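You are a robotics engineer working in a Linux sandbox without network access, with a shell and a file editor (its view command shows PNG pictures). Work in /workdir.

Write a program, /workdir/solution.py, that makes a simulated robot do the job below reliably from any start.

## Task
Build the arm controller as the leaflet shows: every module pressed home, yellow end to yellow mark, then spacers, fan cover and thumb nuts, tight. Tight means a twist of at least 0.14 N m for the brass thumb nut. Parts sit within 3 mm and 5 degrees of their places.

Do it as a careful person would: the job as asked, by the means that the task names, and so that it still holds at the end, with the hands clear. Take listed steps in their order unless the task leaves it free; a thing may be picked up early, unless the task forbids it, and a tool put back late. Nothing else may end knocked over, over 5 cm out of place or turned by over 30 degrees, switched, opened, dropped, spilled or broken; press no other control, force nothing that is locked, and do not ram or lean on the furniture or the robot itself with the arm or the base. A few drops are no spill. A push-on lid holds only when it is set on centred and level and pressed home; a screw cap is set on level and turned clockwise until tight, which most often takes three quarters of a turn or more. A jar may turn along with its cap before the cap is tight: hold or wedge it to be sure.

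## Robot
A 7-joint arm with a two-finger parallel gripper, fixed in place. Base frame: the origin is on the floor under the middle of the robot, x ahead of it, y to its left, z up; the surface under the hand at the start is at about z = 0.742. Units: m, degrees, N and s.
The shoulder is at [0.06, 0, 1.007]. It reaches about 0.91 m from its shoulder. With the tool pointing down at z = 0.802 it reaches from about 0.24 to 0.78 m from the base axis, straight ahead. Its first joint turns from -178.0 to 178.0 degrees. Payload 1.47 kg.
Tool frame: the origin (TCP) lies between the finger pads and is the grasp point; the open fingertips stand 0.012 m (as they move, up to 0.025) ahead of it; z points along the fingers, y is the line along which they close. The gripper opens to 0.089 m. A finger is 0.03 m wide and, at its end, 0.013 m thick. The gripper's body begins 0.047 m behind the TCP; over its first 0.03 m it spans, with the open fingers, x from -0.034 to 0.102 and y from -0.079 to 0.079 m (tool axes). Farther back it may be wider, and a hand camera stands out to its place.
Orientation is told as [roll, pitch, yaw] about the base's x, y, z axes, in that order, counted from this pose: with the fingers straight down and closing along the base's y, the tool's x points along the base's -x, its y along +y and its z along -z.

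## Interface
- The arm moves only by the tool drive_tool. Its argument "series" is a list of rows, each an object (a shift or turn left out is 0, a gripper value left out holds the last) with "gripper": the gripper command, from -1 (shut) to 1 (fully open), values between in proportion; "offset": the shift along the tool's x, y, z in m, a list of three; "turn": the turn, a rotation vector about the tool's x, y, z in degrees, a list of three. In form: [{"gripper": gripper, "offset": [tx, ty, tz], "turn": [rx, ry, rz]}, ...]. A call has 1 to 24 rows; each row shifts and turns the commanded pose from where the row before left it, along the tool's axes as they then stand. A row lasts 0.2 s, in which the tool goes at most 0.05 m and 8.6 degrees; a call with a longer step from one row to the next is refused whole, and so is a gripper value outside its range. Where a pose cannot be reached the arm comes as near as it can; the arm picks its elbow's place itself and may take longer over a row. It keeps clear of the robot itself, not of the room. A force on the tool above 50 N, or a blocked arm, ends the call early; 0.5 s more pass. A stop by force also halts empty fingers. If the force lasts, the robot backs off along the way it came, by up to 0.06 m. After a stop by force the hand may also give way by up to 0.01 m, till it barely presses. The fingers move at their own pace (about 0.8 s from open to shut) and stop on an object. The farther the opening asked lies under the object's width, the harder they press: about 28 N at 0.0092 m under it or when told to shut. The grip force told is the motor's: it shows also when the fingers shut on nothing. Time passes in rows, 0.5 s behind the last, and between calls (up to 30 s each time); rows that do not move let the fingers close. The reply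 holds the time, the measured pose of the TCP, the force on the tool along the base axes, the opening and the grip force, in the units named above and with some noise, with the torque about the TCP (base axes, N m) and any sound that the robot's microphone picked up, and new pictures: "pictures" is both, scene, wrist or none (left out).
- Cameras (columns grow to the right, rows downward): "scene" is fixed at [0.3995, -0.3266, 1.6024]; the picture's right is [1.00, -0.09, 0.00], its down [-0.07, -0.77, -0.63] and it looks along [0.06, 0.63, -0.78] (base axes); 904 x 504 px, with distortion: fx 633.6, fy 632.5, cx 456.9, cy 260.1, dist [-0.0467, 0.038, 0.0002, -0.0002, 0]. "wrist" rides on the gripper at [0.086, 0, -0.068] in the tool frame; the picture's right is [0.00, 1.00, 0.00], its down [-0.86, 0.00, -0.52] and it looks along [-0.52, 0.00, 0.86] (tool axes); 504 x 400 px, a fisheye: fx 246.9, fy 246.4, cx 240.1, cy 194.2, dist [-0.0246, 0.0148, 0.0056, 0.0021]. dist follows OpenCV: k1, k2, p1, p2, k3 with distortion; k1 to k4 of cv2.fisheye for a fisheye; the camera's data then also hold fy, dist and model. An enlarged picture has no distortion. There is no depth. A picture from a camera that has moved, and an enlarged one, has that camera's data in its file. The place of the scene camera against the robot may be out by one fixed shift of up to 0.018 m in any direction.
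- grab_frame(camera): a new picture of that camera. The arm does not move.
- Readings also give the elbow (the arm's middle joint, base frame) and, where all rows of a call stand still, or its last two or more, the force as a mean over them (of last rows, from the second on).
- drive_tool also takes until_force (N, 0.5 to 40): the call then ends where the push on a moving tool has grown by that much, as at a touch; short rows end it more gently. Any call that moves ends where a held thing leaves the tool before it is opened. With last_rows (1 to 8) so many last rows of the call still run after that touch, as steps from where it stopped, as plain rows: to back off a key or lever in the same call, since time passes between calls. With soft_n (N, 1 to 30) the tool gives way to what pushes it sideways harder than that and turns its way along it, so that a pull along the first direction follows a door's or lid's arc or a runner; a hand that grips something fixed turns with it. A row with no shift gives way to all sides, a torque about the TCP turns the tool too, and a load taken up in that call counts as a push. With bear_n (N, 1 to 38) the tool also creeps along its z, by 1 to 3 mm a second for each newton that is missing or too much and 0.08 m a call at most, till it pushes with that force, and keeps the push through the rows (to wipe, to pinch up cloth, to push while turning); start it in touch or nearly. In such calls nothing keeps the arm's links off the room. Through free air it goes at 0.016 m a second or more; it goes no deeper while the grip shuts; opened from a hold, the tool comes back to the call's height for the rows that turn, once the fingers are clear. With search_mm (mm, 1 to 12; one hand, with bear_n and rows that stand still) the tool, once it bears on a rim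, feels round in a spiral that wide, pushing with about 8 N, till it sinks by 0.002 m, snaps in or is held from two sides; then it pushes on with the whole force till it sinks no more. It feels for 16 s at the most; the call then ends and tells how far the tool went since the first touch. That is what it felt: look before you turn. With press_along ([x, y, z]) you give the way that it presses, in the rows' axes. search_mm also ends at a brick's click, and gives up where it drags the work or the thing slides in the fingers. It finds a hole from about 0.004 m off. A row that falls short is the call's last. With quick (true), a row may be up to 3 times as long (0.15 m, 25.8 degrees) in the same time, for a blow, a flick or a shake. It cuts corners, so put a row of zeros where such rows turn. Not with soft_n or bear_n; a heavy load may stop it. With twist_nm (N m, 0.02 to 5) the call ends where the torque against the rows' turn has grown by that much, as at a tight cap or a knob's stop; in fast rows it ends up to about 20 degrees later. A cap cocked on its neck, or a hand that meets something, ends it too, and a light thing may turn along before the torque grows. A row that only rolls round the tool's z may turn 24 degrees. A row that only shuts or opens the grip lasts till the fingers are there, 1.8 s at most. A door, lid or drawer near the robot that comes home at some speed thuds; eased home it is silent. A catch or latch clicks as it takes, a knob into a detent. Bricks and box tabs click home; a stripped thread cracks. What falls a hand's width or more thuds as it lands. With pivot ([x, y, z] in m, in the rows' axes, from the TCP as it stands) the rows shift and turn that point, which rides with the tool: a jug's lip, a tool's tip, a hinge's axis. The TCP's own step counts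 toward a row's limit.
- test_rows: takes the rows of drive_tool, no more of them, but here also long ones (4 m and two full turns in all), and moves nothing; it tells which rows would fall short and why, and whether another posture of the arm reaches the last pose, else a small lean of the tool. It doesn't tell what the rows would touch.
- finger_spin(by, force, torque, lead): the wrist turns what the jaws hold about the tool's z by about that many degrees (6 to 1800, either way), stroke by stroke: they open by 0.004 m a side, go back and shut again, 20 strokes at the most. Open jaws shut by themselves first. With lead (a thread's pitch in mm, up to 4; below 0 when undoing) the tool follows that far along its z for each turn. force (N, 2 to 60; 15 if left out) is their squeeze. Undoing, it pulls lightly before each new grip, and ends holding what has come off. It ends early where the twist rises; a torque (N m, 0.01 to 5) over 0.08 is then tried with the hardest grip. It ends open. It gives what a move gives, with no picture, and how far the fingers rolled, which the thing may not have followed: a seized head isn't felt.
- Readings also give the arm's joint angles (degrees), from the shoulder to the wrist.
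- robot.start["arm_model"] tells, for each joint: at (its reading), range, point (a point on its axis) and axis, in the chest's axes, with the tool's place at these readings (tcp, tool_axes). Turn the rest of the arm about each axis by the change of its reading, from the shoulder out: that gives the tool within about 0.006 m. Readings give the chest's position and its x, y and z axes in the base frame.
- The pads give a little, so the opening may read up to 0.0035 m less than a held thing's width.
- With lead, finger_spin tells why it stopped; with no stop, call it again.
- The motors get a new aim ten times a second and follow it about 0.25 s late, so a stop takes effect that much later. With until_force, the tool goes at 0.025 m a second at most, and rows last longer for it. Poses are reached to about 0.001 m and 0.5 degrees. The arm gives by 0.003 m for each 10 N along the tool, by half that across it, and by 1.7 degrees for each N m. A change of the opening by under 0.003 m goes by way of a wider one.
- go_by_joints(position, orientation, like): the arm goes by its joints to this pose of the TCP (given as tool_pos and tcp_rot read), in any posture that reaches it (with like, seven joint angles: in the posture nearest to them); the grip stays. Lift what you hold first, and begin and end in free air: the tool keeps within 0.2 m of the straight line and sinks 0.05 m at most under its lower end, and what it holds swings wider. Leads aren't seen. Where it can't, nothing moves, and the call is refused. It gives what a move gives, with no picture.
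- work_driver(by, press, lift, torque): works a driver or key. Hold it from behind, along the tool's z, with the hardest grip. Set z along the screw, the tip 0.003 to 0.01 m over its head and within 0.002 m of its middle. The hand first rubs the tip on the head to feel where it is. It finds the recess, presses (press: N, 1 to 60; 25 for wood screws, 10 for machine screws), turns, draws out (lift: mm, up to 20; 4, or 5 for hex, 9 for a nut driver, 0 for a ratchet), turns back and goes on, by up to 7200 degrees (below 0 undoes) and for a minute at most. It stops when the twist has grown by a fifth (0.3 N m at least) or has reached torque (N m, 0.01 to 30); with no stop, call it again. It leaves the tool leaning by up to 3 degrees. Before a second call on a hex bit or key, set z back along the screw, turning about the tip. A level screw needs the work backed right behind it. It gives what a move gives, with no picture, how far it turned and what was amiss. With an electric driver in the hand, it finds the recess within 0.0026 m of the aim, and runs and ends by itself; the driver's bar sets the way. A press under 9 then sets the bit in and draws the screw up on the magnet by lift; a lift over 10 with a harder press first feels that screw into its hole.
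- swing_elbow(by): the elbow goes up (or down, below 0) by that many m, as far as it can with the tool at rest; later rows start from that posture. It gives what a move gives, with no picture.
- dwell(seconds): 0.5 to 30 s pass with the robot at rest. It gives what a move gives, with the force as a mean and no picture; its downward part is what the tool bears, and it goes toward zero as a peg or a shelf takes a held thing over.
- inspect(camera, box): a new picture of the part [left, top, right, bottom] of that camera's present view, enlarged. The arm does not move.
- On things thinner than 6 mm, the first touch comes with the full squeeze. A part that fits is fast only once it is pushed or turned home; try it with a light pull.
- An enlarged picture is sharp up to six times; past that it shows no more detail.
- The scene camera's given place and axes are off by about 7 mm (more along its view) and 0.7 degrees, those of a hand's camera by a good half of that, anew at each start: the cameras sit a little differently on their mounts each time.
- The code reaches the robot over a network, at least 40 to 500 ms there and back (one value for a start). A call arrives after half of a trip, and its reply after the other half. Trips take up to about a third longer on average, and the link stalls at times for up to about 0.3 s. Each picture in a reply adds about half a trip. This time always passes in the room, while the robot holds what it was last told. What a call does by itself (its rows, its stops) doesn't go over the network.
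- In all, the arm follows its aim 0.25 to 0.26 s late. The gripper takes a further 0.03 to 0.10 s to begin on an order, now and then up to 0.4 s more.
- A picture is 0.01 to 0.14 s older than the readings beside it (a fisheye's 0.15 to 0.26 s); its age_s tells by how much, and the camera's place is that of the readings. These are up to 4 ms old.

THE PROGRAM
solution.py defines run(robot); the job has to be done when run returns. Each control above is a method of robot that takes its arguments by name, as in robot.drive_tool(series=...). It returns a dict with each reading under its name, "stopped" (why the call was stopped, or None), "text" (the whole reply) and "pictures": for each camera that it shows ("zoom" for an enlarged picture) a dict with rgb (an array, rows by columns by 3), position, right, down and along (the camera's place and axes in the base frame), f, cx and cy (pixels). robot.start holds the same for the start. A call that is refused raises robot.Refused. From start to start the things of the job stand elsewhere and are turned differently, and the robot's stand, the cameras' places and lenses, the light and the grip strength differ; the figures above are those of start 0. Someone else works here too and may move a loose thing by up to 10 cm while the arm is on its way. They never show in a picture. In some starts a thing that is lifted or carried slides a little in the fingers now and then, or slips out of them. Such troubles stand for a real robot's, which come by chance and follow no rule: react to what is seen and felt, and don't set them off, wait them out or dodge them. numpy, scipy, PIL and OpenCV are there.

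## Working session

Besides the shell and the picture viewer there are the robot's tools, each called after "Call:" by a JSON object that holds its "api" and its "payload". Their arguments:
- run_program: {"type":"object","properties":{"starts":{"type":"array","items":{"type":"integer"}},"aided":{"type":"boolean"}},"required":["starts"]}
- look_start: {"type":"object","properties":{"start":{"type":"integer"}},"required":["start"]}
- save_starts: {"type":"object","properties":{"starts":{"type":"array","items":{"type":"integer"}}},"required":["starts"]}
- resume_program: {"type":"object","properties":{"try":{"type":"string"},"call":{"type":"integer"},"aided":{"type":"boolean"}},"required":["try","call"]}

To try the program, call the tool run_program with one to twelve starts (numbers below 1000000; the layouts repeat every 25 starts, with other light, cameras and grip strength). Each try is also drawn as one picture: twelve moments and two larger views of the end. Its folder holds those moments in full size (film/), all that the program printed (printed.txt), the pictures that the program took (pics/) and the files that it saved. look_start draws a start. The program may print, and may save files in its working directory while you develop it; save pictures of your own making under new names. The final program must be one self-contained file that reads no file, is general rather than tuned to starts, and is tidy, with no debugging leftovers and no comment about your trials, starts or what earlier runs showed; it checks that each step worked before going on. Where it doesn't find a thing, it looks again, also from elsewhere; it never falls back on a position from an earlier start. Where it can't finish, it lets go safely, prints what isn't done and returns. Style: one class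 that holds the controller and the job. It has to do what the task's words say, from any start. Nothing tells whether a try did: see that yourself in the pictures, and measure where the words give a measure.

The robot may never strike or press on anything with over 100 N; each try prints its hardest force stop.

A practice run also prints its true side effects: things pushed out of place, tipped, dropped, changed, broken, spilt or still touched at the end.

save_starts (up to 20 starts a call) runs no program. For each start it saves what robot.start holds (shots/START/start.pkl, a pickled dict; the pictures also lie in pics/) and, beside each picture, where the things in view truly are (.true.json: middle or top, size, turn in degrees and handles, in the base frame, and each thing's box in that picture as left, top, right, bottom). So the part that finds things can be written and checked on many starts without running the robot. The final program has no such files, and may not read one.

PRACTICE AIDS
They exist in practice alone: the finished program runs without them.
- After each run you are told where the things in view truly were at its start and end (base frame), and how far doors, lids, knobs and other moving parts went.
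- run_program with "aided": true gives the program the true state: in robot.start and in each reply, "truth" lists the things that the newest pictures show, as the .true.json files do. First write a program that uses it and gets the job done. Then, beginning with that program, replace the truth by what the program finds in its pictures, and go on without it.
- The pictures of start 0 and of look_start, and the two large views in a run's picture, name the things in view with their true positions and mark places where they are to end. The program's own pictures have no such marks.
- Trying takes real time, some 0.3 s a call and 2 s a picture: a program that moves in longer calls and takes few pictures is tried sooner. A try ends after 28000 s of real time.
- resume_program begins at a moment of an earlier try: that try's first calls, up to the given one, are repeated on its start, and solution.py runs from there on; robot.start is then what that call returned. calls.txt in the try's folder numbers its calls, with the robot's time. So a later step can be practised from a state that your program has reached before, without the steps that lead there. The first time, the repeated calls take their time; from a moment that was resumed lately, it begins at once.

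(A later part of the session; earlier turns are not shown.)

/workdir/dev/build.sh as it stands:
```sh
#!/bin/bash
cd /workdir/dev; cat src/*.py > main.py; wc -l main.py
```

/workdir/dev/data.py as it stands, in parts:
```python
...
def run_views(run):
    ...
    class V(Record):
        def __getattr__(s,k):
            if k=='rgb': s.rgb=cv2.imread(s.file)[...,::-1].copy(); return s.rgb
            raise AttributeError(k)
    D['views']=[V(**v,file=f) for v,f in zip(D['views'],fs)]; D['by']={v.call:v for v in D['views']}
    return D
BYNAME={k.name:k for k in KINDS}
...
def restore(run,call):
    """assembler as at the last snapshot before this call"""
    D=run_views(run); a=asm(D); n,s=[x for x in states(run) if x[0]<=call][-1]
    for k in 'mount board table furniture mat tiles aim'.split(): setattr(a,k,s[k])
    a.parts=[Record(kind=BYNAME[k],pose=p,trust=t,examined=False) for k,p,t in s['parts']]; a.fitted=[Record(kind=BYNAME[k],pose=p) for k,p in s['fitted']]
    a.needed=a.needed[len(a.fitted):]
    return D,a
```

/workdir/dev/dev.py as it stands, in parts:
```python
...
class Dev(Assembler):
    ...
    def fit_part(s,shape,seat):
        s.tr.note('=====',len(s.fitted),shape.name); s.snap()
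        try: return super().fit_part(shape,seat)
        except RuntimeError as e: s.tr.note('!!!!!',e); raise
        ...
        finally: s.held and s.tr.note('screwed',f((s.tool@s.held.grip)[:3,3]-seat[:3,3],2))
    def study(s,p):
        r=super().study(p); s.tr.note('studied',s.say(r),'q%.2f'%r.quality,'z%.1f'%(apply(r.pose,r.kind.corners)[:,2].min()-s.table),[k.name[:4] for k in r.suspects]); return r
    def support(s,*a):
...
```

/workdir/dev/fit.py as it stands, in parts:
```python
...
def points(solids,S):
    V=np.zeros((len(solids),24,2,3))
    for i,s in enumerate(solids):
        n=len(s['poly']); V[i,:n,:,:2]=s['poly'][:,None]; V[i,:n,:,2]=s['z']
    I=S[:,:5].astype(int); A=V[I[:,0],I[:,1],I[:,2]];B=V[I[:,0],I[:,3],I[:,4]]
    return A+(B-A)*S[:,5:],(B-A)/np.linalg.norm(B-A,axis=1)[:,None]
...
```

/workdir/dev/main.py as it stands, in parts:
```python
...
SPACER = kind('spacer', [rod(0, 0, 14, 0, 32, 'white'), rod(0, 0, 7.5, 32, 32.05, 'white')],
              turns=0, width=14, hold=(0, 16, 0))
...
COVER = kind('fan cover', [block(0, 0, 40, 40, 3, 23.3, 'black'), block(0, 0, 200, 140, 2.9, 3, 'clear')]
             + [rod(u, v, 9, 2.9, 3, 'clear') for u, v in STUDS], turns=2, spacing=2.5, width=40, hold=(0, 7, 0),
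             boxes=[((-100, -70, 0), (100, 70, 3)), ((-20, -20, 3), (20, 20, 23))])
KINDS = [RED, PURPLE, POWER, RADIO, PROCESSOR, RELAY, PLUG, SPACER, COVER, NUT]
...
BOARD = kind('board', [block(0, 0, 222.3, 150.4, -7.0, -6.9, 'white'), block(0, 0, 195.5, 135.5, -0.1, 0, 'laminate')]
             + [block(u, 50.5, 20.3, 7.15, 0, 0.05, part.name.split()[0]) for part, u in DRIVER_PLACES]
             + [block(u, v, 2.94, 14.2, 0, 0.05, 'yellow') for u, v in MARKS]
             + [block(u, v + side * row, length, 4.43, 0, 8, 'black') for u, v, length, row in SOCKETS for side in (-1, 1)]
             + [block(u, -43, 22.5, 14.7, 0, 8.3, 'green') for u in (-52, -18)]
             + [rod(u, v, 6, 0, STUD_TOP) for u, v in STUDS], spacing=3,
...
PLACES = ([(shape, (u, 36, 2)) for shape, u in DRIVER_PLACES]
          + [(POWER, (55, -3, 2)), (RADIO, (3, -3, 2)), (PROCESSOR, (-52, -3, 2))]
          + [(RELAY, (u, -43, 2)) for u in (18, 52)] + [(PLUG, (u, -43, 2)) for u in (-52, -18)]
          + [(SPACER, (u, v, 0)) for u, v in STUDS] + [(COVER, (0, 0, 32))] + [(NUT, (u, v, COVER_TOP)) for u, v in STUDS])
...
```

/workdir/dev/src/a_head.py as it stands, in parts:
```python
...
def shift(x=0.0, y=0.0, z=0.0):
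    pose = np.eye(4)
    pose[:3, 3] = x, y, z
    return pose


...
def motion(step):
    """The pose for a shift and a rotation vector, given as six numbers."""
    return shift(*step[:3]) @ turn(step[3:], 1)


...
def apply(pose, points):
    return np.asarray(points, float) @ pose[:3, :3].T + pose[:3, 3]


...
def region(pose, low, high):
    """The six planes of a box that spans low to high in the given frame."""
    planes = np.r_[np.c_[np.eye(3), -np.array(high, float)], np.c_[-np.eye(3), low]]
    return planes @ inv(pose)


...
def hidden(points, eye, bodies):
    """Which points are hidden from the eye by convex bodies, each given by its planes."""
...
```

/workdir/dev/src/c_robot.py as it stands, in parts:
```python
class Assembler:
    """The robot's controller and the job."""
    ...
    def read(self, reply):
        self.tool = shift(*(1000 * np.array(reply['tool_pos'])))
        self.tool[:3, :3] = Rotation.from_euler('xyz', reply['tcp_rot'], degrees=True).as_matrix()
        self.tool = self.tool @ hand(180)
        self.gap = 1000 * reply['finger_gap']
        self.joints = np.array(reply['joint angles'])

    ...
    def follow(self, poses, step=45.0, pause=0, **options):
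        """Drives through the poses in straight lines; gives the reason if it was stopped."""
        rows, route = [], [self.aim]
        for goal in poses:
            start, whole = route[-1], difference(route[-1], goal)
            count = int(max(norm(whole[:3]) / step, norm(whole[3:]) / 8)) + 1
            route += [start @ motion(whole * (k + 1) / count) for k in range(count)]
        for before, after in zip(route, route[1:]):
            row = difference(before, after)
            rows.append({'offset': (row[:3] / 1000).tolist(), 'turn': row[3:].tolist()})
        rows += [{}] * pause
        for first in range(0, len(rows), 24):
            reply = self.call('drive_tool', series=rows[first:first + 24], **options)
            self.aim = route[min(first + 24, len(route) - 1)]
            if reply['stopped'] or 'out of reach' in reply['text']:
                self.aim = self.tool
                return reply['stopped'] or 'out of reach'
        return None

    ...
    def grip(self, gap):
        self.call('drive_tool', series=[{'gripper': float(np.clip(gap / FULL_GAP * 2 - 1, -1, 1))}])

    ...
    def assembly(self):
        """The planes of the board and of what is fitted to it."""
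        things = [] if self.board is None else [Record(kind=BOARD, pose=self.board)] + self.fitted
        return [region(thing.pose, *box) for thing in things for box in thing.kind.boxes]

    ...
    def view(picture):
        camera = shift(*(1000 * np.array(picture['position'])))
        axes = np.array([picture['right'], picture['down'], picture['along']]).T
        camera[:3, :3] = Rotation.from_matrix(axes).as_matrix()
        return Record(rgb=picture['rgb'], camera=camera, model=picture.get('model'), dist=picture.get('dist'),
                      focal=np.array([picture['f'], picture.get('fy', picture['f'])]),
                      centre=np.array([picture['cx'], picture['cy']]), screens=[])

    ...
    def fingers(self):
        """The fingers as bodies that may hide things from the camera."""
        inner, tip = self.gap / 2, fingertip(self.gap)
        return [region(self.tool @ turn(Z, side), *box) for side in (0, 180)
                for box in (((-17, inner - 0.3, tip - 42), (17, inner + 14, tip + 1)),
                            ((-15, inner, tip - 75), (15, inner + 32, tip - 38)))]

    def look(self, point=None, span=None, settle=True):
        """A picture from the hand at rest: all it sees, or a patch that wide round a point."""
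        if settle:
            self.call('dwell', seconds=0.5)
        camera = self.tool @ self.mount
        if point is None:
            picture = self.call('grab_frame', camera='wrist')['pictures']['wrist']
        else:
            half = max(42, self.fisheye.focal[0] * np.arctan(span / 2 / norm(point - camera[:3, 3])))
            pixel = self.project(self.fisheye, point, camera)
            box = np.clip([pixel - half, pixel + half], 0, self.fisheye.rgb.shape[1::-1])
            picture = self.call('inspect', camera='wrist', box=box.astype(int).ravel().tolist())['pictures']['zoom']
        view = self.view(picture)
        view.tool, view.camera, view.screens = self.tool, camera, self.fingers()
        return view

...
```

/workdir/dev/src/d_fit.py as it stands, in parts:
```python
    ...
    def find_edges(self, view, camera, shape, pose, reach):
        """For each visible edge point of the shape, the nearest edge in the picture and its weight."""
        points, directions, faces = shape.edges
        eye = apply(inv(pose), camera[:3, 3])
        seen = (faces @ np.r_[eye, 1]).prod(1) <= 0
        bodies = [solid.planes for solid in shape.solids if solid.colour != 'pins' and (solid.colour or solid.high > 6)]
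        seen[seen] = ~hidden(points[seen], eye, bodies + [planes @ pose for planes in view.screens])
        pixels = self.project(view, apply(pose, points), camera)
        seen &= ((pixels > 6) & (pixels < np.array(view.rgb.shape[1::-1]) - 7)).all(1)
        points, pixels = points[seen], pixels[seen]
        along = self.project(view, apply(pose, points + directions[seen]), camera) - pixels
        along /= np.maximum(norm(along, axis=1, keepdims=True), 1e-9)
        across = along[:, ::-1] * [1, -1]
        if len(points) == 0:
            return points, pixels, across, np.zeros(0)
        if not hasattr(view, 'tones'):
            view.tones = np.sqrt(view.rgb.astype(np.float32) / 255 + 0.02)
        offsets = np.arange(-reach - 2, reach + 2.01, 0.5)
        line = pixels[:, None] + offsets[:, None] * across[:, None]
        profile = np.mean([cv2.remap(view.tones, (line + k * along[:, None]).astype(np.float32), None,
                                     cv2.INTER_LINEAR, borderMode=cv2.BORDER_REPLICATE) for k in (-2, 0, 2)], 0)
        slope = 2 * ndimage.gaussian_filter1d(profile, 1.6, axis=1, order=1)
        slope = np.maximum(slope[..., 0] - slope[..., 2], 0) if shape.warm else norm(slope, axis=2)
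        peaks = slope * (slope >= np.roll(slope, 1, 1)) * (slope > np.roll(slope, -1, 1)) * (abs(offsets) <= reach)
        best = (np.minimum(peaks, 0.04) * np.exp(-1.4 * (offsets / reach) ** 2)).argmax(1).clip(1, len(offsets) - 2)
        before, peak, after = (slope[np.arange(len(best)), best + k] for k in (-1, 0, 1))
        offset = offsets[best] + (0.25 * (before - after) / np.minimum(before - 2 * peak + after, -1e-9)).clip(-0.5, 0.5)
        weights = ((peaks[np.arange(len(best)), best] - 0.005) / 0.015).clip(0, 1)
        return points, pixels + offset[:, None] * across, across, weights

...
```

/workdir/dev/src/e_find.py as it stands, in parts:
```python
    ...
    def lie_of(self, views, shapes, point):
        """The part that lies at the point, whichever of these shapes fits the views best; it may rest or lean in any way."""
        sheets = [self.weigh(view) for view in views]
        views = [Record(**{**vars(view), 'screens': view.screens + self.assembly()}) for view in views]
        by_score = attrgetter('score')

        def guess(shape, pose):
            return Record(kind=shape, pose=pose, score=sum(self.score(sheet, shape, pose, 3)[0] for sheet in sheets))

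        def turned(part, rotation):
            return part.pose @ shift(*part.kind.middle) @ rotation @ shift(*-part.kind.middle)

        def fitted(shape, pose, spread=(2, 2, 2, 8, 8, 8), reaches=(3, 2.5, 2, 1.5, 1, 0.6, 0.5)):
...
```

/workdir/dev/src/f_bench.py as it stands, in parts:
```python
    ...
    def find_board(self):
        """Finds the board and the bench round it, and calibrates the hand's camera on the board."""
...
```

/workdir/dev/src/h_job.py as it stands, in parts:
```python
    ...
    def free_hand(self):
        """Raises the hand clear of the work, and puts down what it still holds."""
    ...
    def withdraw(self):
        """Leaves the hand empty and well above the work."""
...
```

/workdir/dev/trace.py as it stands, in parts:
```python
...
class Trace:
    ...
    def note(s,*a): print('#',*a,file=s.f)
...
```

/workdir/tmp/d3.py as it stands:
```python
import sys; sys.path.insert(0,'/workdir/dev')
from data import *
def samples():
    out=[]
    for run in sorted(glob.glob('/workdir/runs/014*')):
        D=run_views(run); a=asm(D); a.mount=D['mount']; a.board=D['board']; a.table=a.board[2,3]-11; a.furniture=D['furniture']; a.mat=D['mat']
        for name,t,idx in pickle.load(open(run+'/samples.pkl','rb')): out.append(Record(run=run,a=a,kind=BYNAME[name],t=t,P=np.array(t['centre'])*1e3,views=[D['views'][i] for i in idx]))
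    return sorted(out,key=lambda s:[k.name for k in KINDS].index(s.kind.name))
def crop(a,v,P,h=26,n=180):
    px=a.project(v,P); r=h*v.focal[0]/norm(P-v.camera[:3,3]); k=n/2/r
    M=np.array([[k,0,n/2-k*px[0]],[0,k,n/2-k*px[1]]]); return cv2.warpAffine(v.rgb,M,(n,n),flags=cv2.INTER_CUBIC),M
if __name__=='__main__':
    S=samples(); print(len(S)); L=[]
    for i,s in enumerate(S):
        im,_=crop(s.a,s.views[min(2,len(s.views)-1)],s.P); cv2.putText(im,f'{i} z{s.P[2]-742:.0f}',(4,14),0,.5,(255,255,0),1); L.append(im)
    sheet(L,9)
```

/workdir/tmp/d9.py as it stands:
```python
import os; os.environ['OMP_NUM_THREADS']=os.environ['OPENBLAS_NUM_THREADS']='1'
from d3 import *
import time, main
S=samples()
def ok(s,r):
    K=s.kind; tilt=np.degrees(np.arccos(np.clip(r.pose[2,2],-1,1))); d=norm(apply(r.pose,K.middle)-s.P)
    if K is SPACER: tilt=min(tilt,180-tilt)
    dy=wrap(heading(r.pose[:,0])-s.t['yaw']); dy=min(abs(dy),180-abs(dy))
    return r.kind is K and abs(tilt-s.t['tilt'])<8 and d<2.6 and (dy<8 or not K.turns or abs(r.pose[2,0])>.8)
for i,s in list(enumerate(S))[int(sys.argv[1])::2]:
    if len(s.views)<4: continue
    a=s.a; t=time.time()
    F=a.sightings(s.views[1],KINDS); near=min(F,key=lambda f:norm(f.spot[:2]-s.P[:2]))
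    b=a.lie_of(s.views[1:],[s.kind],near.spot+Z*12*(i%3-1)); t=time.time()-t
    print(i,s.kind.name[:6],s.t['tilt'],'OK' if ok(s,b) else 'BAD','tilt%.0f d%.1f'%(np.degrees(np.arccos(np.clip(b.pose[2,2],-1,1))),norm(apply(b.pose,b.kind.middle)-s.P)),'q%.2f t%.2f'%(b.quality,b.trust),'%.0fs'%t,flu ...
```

```bash
cd /workdir; cat > dev/ed.py <<'E'
def sub(p,a,b,n=1):
    s=open(p).read(); assert s.count(a)==n,(p,a,s.count(a)); open(p,'w').write(s.replace(a,b))
def between(p,a,b,new):
    s=open(p).read(); i=s.index(a); j=s.index(b,i) if b else len(s); open(p,'w').write(s[:i]+new+s[j:])
A,B,C,D,E,F,G,H=[f'/workdir/dev/src/{n}.py' for n in 'a_head b_things c_robot d_fit e_find f_bench g_grasp h_job'.split()]
E
cd dev; python3 - <<'X'
from ed import *
sub(C,"picture['cy']]), screens=[])","picture['cy']]))")
sub(C,"view.tool, view.camera, view.screens = self.tool, camera, self.fingers()","view.tool, view.camera, view.fingers, view.assembly = self.tool, camera, self.fingers(), np.array(self.assembly())")
sub(E,"        views = [Record(**{**vars(view), 'screens': view.screens + self.assembly()}) for view in views]\n","")
sub(E,"view.screens","view.fingers"); sub(F,"view.screens","view.fingers")
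sub(D,"""        seen[seen] = ~hidden(points[seen], eye, bodies + [planes @ pose for planes in view.screens])
""","""        nearby = list(view.assembly[(view.assembly @ pose[:, 3]).max(1) < 50]) if shape in KINDS else []
        seen[seen] = ~hidden(points[seen], eye, bodies + [planes @ pose for planes in view.fingers + nearby])
""")
sub('data.py',"""            raise AttributeError(k)
""","""            if k=='fingers': return Assembler.fingers(Record(gap=s.gap,tool=s.tool))
            if k=='assembly': s.assembly=np.array([region(s.board,*b) for b in BOARD.boxes]); return s.assembly
            raise AttributeError(k)
""")
sub('data.py',"""    a.parts=[Record(kind=BYNAME[k],pose=p,trust=t,examined=False) for k,p,t in s['parts']];""","""    a.parts=[Record(kind=BYNAME[k],pose=p,trust=t,spot=apply(p,BYNAME[k].middle),suspects=[BYNAME[k]],views=[],peak=1) for k,p,t in s['parts']];""")
X
./build.sh
cat > inj.py <<'X'
"""Practice only: opens the fingers now and then while a part is carried, to try the recovery."""
from dev import *
import dev
class Inject(Dev):
    P=0.5; MODES=['board']*5+['any']*2+['hover']*2; KINDS=None; NUTJAM=0.0
    def __init__(s,robot):
        super().__init__(robot); s.rng=np.random.default_rng(int(abs(s.mount).sum()*1e4)%100000); s.mode=None; s.stats=[]
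    def call(s,name,**kw):
        rows=kw.get('series')
        if name=='drive_tool' and s.held is not None and s.mode and 'gripper' not in rows[0]:
            who=[x.name for x in traceback.extract_stack()[-2::-1][:4]]; pose=s.aim
            for k,row in enumerate(rows):
                pose=pose@motion(np.r_[1e3*np.array(row.get('offset',[0,0,0])),row.get('turn',[0,0,0])])
                uv=abs(apply(inv(s.board),pose[:3,3])[:2]); over=(uv<(105,70)).all(); last=who[1]=='hover'
                if last or s.mode=='board' and over and s.rng.random()<.3 or s.mode=='any' and s.rng.random()<.07:
                    cut=[dict(r) for r in rows[:k+1]]; cut[-1]['gripper']=min(1,(s.gap+14)/44.5-1); cut+=[dict(r) for r in rows[k+1:k+2]]
                    s.tr.note('INJECT',s.mode,s.uv(pose[:3,3])); s.mode=None
                    super().call(name,series=cut); r=dict(super().call(name,series=[{'gripper':-1.0}]))
                    if s.gap>4: s.grip(s.gap+7); s.aim=s.tool; s.follow([shift(z=40)@s.aim],step=15); s.grip(0)
                    r['stopped']='injected: the held thing left the tool'; return r
        return super().call(name,**kw)
    def assemble(s):
        s.find_board()
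        for tile in s.tiles: s.look_over(tile,span=260)
        for step,(shape,place) in enumerate(PLACES):
            s.last_seen=s.board[:3,3]; n=len(s.fitted); t0=len(s.tr.log)
            s.mode=mode=s.rng.choice(s.MODES) if s.rng.random()<(1 if shape is COVER else s.P) else None
            why=[]
            for attempt in range(5):
                try:
                    if attempt: s.free_hand()
                    if len(s.fitted)==n: s.fit_part(shape,s.board@shift(*place))
                    break
                except RuntimeError as e: why.append(str(e)[:40])
                except LookupError as e: why.append(repr(e)); s.tr.note(traceback.format_exc()); break
            ok=len(s.fitted)>n; s.tr.note('RESULT',step,shape.name,mode,ok,why)
            if not ok or len(why)>bool(mode): print(step,shape.name,mode,'ok' if ok else 'FAILED',why[bool(mode):],f'calls {t0}-{len(s.tr.log)}')
            s.stats.append((bool(mode),ok))
            if not ok:
                s.needed.pop(0); s.withdraw()
                if shape in(SPACER,COVER): break
        print('drops',sum(m for m,o in s.stats),'recovered',sum(m and o for m,o in s.stats))
    def locate(s,shape):
        s.looks=0; 
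        try: return super().locate(shape)
        finally: s.looks=-999
    looks=-999
    def look_over(s,*a,**k):
        s.looks+=1
        if s.looks>24: raise LookupError('search cut short')
        return super().look_over(*a,**k)
def run(robot): dev.run(robot,Inject)
X
cd ../tmp; (python3 d9.py 0 > o0 2>&1 &  python3 d9.py 1 > o1 2>&1; wait); sort -n o0 o1 | grep -v " OK "; sort -n o0 o1 | wc -l; cat ../solution.py
```

```text
1418 main.py
39
import sys; sys.path.insert(0,'/workdir/dev')
from dev import run
```

```bash
cd /workdir; printf "import sys; sys.path.insert(0,'/workdir/dev')\nfrom inj import run\n" > solution.py; python3 -c "
import sys; sys.path.insert(0,'dev'); import inj"; free -m; (sleep 600; free -m > tmp/load.txt; ps aux --sort=-rss | head -14 >> tmp/load.txt; uptime >> tmp/load.txt) > /dev/null 2>&1 &
```

```text
               total        used        free      shared  buff/cache   available
Mem:            3987         384        3501          13         326        3602
Swap:              0           0           0
```

Call:
{"api": "run_program", "payload": {"starts": [100,101,102,104,105,107,109,112], "aided": true}}

```text
start 100: the program ran to its end; ended at 110 s after 73 calls; force stops 0; side effects: none; picture: runs/016_start100/film.png
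truly, at the start (base frame, m): white cover spacer middle [0.571, 0.302, 0.758], turned 101.0 degrees; white cover spacer middle [0.387, 0.527, 0.758], turned 164.0 degrees; white cover spacer middle [0.619, 0.315, 0.758], turned -155.0 degrees; white cover spacer middle [0.431, 0.666, 0.758], turned -51.0 degrees; clear fan cover middle [0.286, 0.375, 0.753], turned 44.0 degrees; red driver module middle [0.661, 0.272, 0.753], turned 0.0 degrees; purple driver module middle [0.594, 0.148, 0.753], turned -98.0 degrees; purple driver module middle [0.615, 0.046, 0.753], turned -176.0 degrees; red driver module middle [0.797, 0.217, 0.753], turned 71.0 degrees; blue processor stick middle [0.368, 0.201, 0.749], turned -57.0 degrees; black radio module middle [0.689, 0.01, 0.749], turned 8.0 degrees; teal power module middle [0.718, 0.186, 0.752], turned -141.0 degrees; orange relay middle [0.313, 0.263, 0.753], turned -139.0 degrees; orange relay middle [0.672, 0.09, 0.753], turned -127.0 degrees; green terminal plug middle [0.479, 0.407, 0.752], turned 36.0 degrees; green terminal plug middle [0.484, 0.054, 0.752], turned -63.0 degrees
truly, at the end (base frame, m): white cover spacer middle [0.571, 0.302, 0.758], turned 101.0 degrees; white cover spacer middle [0.387, 0.527, 0.758], turned 164.0 degrees; white cover spacer middle [0.619, 0.315, 0.758], turned -155.0 degrees; white cover spacer middle [0.431, 0.666, 0.758], turned -51.0 degrees; clear fan cover middle [0.286, 0.375, 0.753], turned 44.0 degrees; red driver module middle [0.473, 0.31, 0.772], turned -45.0 degrees; purple driver module middle [0.594, 0.148, 0.753], turned -98.0 degrees; purple driver module middle [0.615, 0.046, 0.753], turned -176.0 degrees; red driver module middle [0.797, 0.217,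 0.753], turned 71.0 degrees; blue processor stick middle [0.368, 0.201, 0.749], turned -57.0 degrees; black radio module middle [0.689, 0.01, 0.749], turned 8.0 degrees; teal power module middle [0.718, 0.186, 0.752], turned -141.0 degrees; orange relay middle [0.313, 0.263, 0.753], turned -139.0 degrees; orange relay middle [0.672, 0.09, 0.753], turned -127.0 degrees; green terminal plug middle [0.479, 0.407, 0.752], turned 36.0 degrees; green terminal plug middle [0.484, 0.054, 0.752], turned -63.0 degrees
ENDED 0 TypeError('Dev.study() takes 2 positional arguments but 3 were given')
done 0 t None cpu 15

start 101: the program ran to its end; ended at 128 s after 95 calls; force stops 0; side effects: none; picture: runs/016_start101/film.png
truly, at the start (base frame, m): white cover spacer middle [0.366, 0.202, 0.758], turned -129.0 degrees; white cover spacer middle [0.311, 0.595, 0.758], turned -64.0 degrees; white cover spacer middle [0.266, 0.281, 0.758], turned 71.0 degrees; white cover spacer middle [0.224, 0.54, 0.758], turned -11.0 degrees; clear fan cover middle [0.271, 0.426, 0.753], turned 45.0 degrees; red driver module middle [0.334, 0.22, 0.753], turned -54.0 degrees; purple driver module middle [0.73, 0.145, 0.753], turned 133.0 degrees; purple driver module middle [0.663, 0.08, 0.753], turned -160.0 degrees; red driver module middle [0.473, 0.099, 0.753], turned 104.0 degrees; blue processor stick middle [0.699, 0.22, 0.749], turned -65.0 degrees; black radio module middle [0.627, 0.175, 0.749], turned 19.0 degrees; teal power module middle [0.562, 0.205, 0.752], turned 127.0 degrees; orange relay middle [0.525, 0.021, 0.753], turned 42.0 degrees; orange relay middle [0.608, 0.304, 0.753], turned 22.0 degrees; green terminal plug middle [0.839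, 0.291, 0.752], turned -52.0 degrees; green terminal plug middle [0.605, 0.232, 0.752], turned 177.0 degrees
truly, at the end (base frame, m): white cover spacer middle [0.366, 0.202, 0.758], turned -129.0 degrees; white cover spacer middle [0.311, 0.595, 0.758], turned -64.0 degrees; white cover spacer middle [0.266, 0.281, 0.758], turned 71.0 degrees; white cover spacer middle [0.224, 0.54, 0.758], turned -11.0 degrees; clear fan cover middle [0.271, 0.426, 0.753], turned 45.0 degrees; red driver module middle [0.434, 0.35, 0.767], turned -45.0 degrees; purple driver module middle [0.73, 0.145, 0.753], turned 133.0 degrees; purple driver module middle [0.458, 0.326, 0.766], turned -45.0 degrees; red driver module middle [0.473, 0.099, 0.753], turned 104.0 degrees; blue processor stick middle [0.699, 0.22, 0.749], turned -65.0 degrees; black radio module middle [0.627, 0.175, 0.749], turned 19.0 degrees; teal power module middle [0.562, 0.205, 0.752], turned 127.0 degrees; orange relay middle [0.525, 0.021, 0.753], turned 42.0 degrees; orange relay middle [0.608, 0.304, 0.753], turned 22.0 degrees; green terminal plug middle [0.839, 0.291, 0.752], turned -52.0 degrees; green terminal plug middle [0.605, 0.232, 0.752], turned 177.0 degrees
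ENDED 1 TypeError('Dev.study() takes 2 positional arguments but 3 were given')
done 1 t None cpu 16

start 102: the program ran to its end; ended at 256 s after 153 calls; force stops 0; side effects: none; picture: runs/016_start102/film.png
truly, at the start (base frame, m): white cover spacer middle [0.538, -0.027, 0.758], turned 38.0 degrees; white cover spacer middle [0.383, 0.064, 0.758], turned 22.0 degrees; white cover spacer middle [0.328, -0.087, 0.758], turned 117.0 degrees; white cover spacer middle [0.519, 0.231, 0.758], turned -180.0 degrees; clear fan cover middle [0.374, 0.167, 0.753], turned 4.0 degrees; red driver module middle [0.396, -0.275, 0.753], turned -107.0 degrees; purple driver module middle [0.608, -0.304, 0.753], turned -164.0 degrees; purple driver module middle [0.546, -0.26, 0.753], turned 70.0 degrees; red driver module middle [0.387, -0.358, 0.753], turned -111.0 degrees; blue processor stick middle [0.5, -0.359, 0.749], turned 23.0 degrees; black radio module middle [0.315, -0.201, 0.749], turned 88.0 degrees; teal power module middle [0.268, -0.123, 0.752], turned 146.0 degrees; orange relay middle [0.427, -0.228, 0.753], turned 27.0 degrees; orange relay middle [0.304, -0.278, 0.753], turned 38.0 degrees; green terminal plug middle [0.276, -0.37, 0.752], turned 141.0 degrees; green terminal plug middle [0.31, 0.011, 0.752], turned 95.0 degrees
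truly, at the end (base frame, m): white cover spacer middle [0.538, -0.027, 0.758], turned 38.0 degrees; white cover spacer middle [0.383, 0.064, 0.758], turned 22.0 degrees; white cover spacer middle [0.328, -0.087, 0.758], turned 117.0 degrees; white cover spacer middle [0.519, 0.231, 0.758], turned -180.0 degrees; clear fan cover middle [0.374, 0.167, 0.753], turned 4.0 degrees; red driver module middle [0.454, -0.009, 0.767], turned -90.0 degrees; purple driver module middle [0.454, -0.077, 0.767], turned -90.0 degrees; purple driver module middle [0.454, -0.043, 0.767], turned -90.0 degrees; red driver module middle [0.454, -0.111, 0.767], turned -90.0 degrees; blue processor stick middle [0.5, -0.359, 0.749], turned 23.0 degrees; black radio module middle [0.315, -0.201, 0.749], turned 88.0 degrees; teal power module middle [0.383, -0.307, 0.752], turned 141.0 degrees; orange relay middle [0.427, -0.228, 0.753], turned 27.0 degrees; orange relay middle [0.304, -0.278, 0.753], turned 38.0 degrees; green terminal plug middle [0.276, -0.37, 0.752], turned 141.0 degrees; green terminal plug middle [0.31, 0.011, 0.752], turned 95.0 degrees
ENDED 4 TypeError('Dev.study() takes 2 positional arguments but 3 were given')
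done 4 t None cpu 19

start 104: the program ran to its end; ended at 156 s after 98 calls; force stops 0; side effects: none; picture: runs/016_start104/film.png
truly, at the start (base frame, m): white cover spacer middle [0.404, 0.595, 0.758], turned 112.0 degrees; white cover spacer middle [0.505, 0.686, 0.758], turned -169.0 degrees; white cover spacer middle [0.484, 0.392, 0.758], turned 100.0 degrees; white cover spacer middle [0.377, 0.192, 0.758], turned 42.0 degrees; clear fan cover middle [0.234, 0.454, 0.753], turned 40.0 degrees; red driver module middle [0.747, 0.228, 0.753], turned -174.0 degrees; purple driver module middle [0.514, 0.031, 0.753], turned 173.0 degrees; purple driver module middle [0.616, 0.143, 0.753], turned -14.0 degrees; red driver module middle [0.563, 0.358, 0.753], turned -116.0 degrees; blue processor stick middle [0.501, 0.128, 0.749], turned -130.0 degrees; black radio module middle [0.468, 0.077, 0.749], turned -142.0 degrees; teal power module middle [0.816, 0.273, 0.752], turned -23.0 degrees; orange relay middle [0.578, 0.318, 0.753], turned 64.0 degrees; orange relay middle [0.457, 0.133, 0.753], turned -139.0 degrees; green terminal plug middle [0.32, 0.246, 0.752], turned -159.0 degrees; green terminal plug middle [0.628, 0.086, 0.752], turned -100.0 degrees
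truly, at the end (base frame, m): white cover spacer middle [0.404, 0.595, 0.758], turned 112.0 degrees; white cover spacer middle [0.505, 0.686, 0.758], turned -169.0 degrees; white cover spacer middle [0.484, 0.392, 0.758], turned 100.0 degrees; white cover spacer middle [0.377, 0.192, 0.758], turned 42.0 degrees; clear fan cover middle [0.234, 0.454, 0.753], turned 40.0 degrees; red driver module middle [0.747, 0.228, 0.753], turned -174.0 degrees; purple driver module middle [0.514, 0.031, 0.753], turned 173.0 degrees; purple driver module middle [0.462, 0.322, 0.771], turned -46.0 degrees; red driver module middle [0.434, 0.35, 0.767], turned -45.0 degrees; blue processor stick middle [0.501, 0.128, 0.749], turned -130.0 degrees; black radio module middle [0.468, 0.077, 0.749], turned -142.0 degrees; orange relay middle [0.578, 0.318, 0.753], turned 64.0 degrees; orange relay middle [0.457, 0.133, 0.753], turned -139.0 degrees; green terminal plug middle [0.32, 0.246, 0.752], turned -159.0 degrees; green terminal plug middle [0.628, 0.086, 0.752], turned -100.0 degrees; brass thumb nut middle [0.38, 0.567, 0.748], turned 45.0 degrees
ENDED 1 TypeError('Dev.study() takes 2 positional arguments but 3 were given')
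done 1 t None cpu 15

start 105: the program ran to its end; ended at 93 s after 66 calls; force stops 0; side effects: none; picture: runs/016_start105/film.png
truly, at the start (base frame, m): white cover spacer middle [0.468, 0.363, 0.758], turned -162.0 degrees; white cover spacer middle [0.339, 0.504, 0.758], turned -15.0 degrees; white cover spacer middle [0.392, 0.622, 0.758], turned -94.0 degrees; white cover spacer middle [0.521, 0.106, 0.758], turned 104.0 degrees; clear fan cover middle [0.223, 0.412, 0.753], turned 60.0 degrees; red driver module middle [0.707, 0.182, 0.753], turned -39.0 degrees; purple driver module middle [0.522, 0.285, 0.753], turned 176.0 degrees; purple driver module middle [0.638, 0.15, 0.753], turned 100.0 degrees; red driver module middle [0.646, 0.236, 0.753], turned 108.0 degrees; blue processor stick middle [0.582, 0.112, 0.749], turned 135.0 degrees; black radio module middle [0.494, 0.163, 0.749], turned -129.0 degrees; teal power module middle [0.363, 0.168, 0.752], turned -81.0 degrees; orange relay middle [0.552, 0.077, 0.753], turned 10.0 degrees; orange relay middle [0.52, 0.032, 0.753], turned -57.0 degrees; green terminal plug middle [0.477, 0.015, 0.752], turned 133.0 degrees; green terminal plug middle [0.249, 0.225, 0.752], turned 19.0 degrees
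truly, at the end (base frame, m): white cover spacer middle [0.473, 0.376, 0.749], turned 160.0 degrees; white cover spacer middle [0.339, 0.504, 0.758], turned -15.0 degrees; white cover spacer middle [0.392, 0.622, 0.758], turned -94.0 degrees; white cover spacer middle [0.521, 0.106, 0.758], turned 104.0 degrees; clear fan cover middle [0.223, 0.412, 0.753], turned 60.0 degrees; red driver module middle [0.707, 0.182, 0.753], turned -39.0 degrees; purple driver module middle [0.522, 0.285, 0.753], turned 176.0 degrees; purple driver module middle [0.638, 0.15, 0.753], turned 100.0 degrees; red driver module middle [0.456, 0.35, 0.751], turned 10.0 degrees; blue processor stick middle [0.582, 0.112, 0.749], turned 135.0 degrees; black radio module middle [0.494, 0.163, 0.749], turned -129.0 degrees; teal power module middle [0.363, 0.168, 0.752], turned -81.0 degrees; orange relay middle [0.552, 0.077, 0.753], turned 10.0 degrees; orange relay middle [0.52, 0.032, 0.753], turned -57.0 degrees; green terminal plug middle [0.477, 0.015, 0.752], turned 133.0 degrees; green terminal plug middle [0.249, 0.225, 0.752], turned 19.0 degrees
ENDED 0 TypeError('Dev.study() takes 2 positional arguments but 3 were given')
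done 0 t None cpu 17

start 107: the program ran to its end; ended at 108 s after 67 calls; force stops 0; side effects: none; picture: runs/016_start107/film.png
truly, at the start (base frame, m): white cover spacer middle [0.415, 0.646, 0.758], turned -135.0 degrees; white cover spacer middle [0.489, 0.487, 0.758], turned -71.0 degrees; white cover spacer middle [0.439, 0.625, 0.758], turned -71.0 degrees; white cover spacer middle [0.367, 0.672, 0.758], turned 62.0 degrees; clear fan cover middle [0.281, 0.492, 0.753], turned -151.0 degrees; red driver module middle [0.417, 0.263, 0.753], turned -52.0 degrees; purple driver module middle [0.61, 0.105, 0.753], turned -100.0 degrees; purple driver module middle [0.584, 0.154, 0.753], turned -19.0 degrees; red driver module middle [0.57, 0.064, 0.753], turned -93.0 degrees; blue processor stick middle [0.593, 0.214, 0.749], turned 158.0 degrees; black radio module middle [0.355, 0.245, 0.749], turned 25.0 degrees; teal power module middle [0.625, 0.248, 0.752], turned 128.0 degrees; orange relay middle [0.773, 0.254, 0.753], turned 133.0 degrees; orange relay middle [0.543, 0.133, 0.753], turned -166.0 degrees; green terminal plug middle [0.525, 0.17, 0.752], turned -51.0 degrees; green terminal plug middle [0.582, 0.382, 0.752], turned 177.0 degrees
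truly, at the end (base frame, m): white cover spacer middle [0.415, 0.646, 0.758], turned -135.0 degrees; white cover spacer middle [0.489, 0.487, 0.758], turned -71.0 degrees; white cover spacer middle [0.439, 0.625, 0.758], turned -71.0 degrees; white cover spacer middle [0.367, 0.672, 0.758], turned 62.0 degrees; clear fan cover middle [0.281, 0.492, 0.753], turned -151.0 degrees; red driver module middle [0.392, 0.244, 0.749], turned -48.0 degrees; purple driver module middle [0.61, 0.105, 0.753], turned -100.0 degrees; purple driver module middle [0.584, 0.154, 0.753], turned -19.0 degrees; red driver module middle [0.57, 0.064, 0.753], turned -93.0 degrees; blue processor stick middle [0.593, 0.214, 0.749], turned 158.0 degrees; black radio module middle [0.355, 0.245, 0.749], turned 25.0 degrees; teal power module middle [0.625, 0.248, 0.752], turned 128.0 degrees; orange relay middle [0.773, 0.254, 0.753], turned 133.0 degrees; orange relay middle [0.543, 0.133, 0.753], turned -166.0 degrees; green terminal plug middle [0.525, 0.17, 0.752], turned -51.0 degrees; green terminal plug middle [0.582, 0.382, 0.752], turned 177.0 degrees
ENDED 0 TypeError('Dev.study() takes 2 positional arguments but 3 were given')
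done 0 t None cpu 17

start 109: the program ran to its end; ended at 107 s after 74 calls; force stops 0; side effects: none; picture: runs/016_start109/film.png
truly, at the start (base frame, m): white cover spacer middle [0.483, 0.502, 0.758], turned 87.0 degrees; white cover spacer middle [0.346, 0.389, 0.758], turned 156.0 degrees; white cover spacer middle [0.494, 0.67, 0.758], turned -136.0 degrees; white cover spacer middle [0.43, 0.499, 0.758], turned 10.0 degrees; clear fan cover middle [0.299, 0.508, 0.753], turned 44.0 degrees; red driver module middle [0.616, 0.355, 0.753], turned -151.0 degrees; purple driver module middle [0.677, 0.302, 0.753], turned -5.0 degrees; purple driver module middle [0.605, 0.216, 0.753], turned 74.0 degrees; red driver module middle [0.517, 0.101, 0.753], turned -61.0 degrees; blue processor stick middle [0.719, 0.156, 0.749], turned 156.0 degrees; black radio module middle [0.555, 0.151, 0.749], turned -66.0 degrees; teal power module middle [0.575, 0.047, 0.752], turned -44.0 degrees; orange relay middle [0.417, 0.432, 0.753], turned 124.0 degrees; orange relay middle [0.364, 0.22, 0.753], turned -116.0 degrees; green terminal plug middle [0.478, 0.203, 0.752], turned 83.0 degrees; green terminal plug middle [0.625, 0.078, 0.752], turned -82.0 degrees
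truly, at the end (base frame, m): white cover spacer middle [0.483, 0.502, 0.758], turned 87.0 degrees; white cover spacer middle [0.346, 0.389, 0.758], turned 156.0 degrees; white cover spacer middle [0.494, 0.67, 0.758], turned -136.0 degrees; white cover spacer middle [0.43, 0.499, 0.758], turned 10.0 degrees; clear fan cover middle [0.299, 0.508, 0.753], turned 44.0 degrees; red driver module middle [0.472, 0.382, 0.771], turned -45.0 degrees; purple driver module middle [0.677, 0.302, 0.753], turned -5.0 degrees; purple driver module middle [0.605, 0.216, 0.753], turned 74.0 degrees; red driver module middle [0.517, 0.101, 0.753], turned -61.0 degrees; blue processor stick middle [0.719, 0.156, 0.749], turned 156.0 degrees; black radio module middle [0.555, 0.151, 0.749], turned -66.0 degrees; teal power module middle [0.575, 0.047, 0.752], turned -44.0 degrees; orange relay middle [0.417, 0.432, 0.753], turned 124.0 degrees; orange relay middle [0.364, 0.22, 0.753], turned -116.0 degrees; green terminal plug middle [0.478, 0.203, 0.752], turned 83.0 degrees; green terminal plug middle [0.625, 0.078, 0.752], turned -82.0 degrees
ENDED 0 TypeError('Dev.study() takes 2 positional arguments but 3 were given')
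done 0 t None cpu 14

start 112: the program ran to its end; ended at 121 s after 67 calls; force stops 0; side effects: none; picture: runs/016_start112/film.png
truly, at the start (base frame, m): white cover spacer middle [0.486, 0.494, 0.758], turned -88.0 degrees; white cover spacer middle [0.432, 0.481, 0.758], turned -162.0 degrees; white cover spacer middle [0.45, 0.534, 0.758], turned 101.0 degrees; white cover spacer middle [0.387, 0.577, 0.758], turned -127.0 degrees; clear fan cover middle [0.259, 0.497, 0.753], turned -129.0 degrees; red driver module middle [0.683, 0.209, 0.753], turned 74.0 degrees; purple driver module middle [0.755, 0.244, 0.753], turned 65.0 degrees; purple driver module middle [0.465, 0.121, 0.753], turned -26.0 degrees; red driver module middle [0.602, 0.031, 0.753], turned -169.0 degrees; blue processor stick middle [0.589, 0.191, 0.749], turned 8.0 degrees; black radio module middle [0.674, 0.148, 0.749], turned 171.0 degrees; teal power module middle [0.585, 0.123, 0.752], turned -48.0 degrees; orange relay middle [0.754, 0.156, 0.753], turned 115.0 degrees; orange relay middle [0.678, 0.319, 0.753], turned -29.0 degrees; green terminal plug middle [0.585, 0.423, 0.752], turned -124.0 degrees; green terminal plug middle [0.863, 0.306, 0.752], turned 150.0 degrees
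truly, at the end (base frame, m): white cover spacer middle [0.486, 0.494, 0.758], turned -88.0 degrees; white cover spacer middle [0.432, 0.481, 0.758], turned -162.0 degrees; white cover spacer middle [0.45, 0.534, 0.758], turned 101.0 degrees; white cover spacer middle [0.387, 0.577, 0.758], turned -127.0 degrees; clear fan cover middle [0.259, 0.497, 0.753], turned -129.0 degrees; red driver module middle [0.733, 0.294, 0.749], turned 59.0 degrees; purple driver module middle [0.755, 0.244, 0.753], turned 65.0 degrees; purple driver module middle [0.465, 0.121, 0.753], turned -26.0 degrees; red driver module middle [0.602, 0.031, 0.753], turned -169.0 degrees; blue processor stick middle [0.589, 0.191, 0.749], turned 8.0 degrees; black radio module middle [0.674, 0.148, 0.749], turned 171.0 degrees; teal power module middle [0.585, 0.123, 0.752], turned -48.0 degrees; orange relay middle [0.754, 0.156, 0.753], turned 115.0 degrees; orange relay middle [0.679, 0.32, 0.753], turned -26.0 degrees; green terminal plug middle [0.585, 0.423, 0.752], turned -124.0 degrees; green terminal plug middle [0.863, 0.306, 0.752], turned 150.0 degrees
ENDED 0 TypeError('Dev.study() takes 2 positional arguments but 3 were given')
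done 0 t None cpu 15
```

```bash
cd /workdir; sed -i 's/def study(s,p):/def study(s,p,shape):/; s/r=super().study(p);/r=super().study(p,shape);/' dev/dev.py; python3 - <<'X'
import sys; sys.path.insert(0,'dev')
import inj, inspect, main
for n,f in list(vars(inj.Dev).items())+list(vars(inj.Inject).items()):
    if callable(f) and hasattr(main.Assembler,n): print(n,inspect.signature(f),inspect.signature(getattr(main.Assembler,n)))
X
(sleep 900; free -m > tmp/load.txt; ps aux --sort=-rss | head -14 >> tmp/load.txt; uptime >> tmp/load.txt) > /dev/null 2>&1 &
```

```text
__init__ (s, robot) (self, robot)
look (s, *a, **k) (self, point=None, span=None, settle=True)
fit (s, views, shape, pose, *a, **k) (self, views, shape, pose, spread, reaches=(1.5, 1.0, 0.6, 0.4), frame=None)
verify (s, view, sheet, shape, pose, *a, **k) (self, view, sheet, shape, pose)
sightings (s, *a, **k) (self, view, shapes)
plan_moving (s, p) (self, part)
fit_part (s, shape, seat) (self, shape, seat)
sink (s, seat, force) (self, seat, force)
screw_on (s, seat) (self, seat)
study (s, p, shape) (self, sighting, shape)
support (s, *a) (self, view, shape, pose)
measure_grip (s) (self)
__init__ (s, robot) (self, robot)
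call (s, name, **kw) (self, name, **arguments)
assemble (s) (self)
locate (s, shape) (self, shape)
look_over (s, *a, **k) (self, point, distance=330, span=280, side=0)
```

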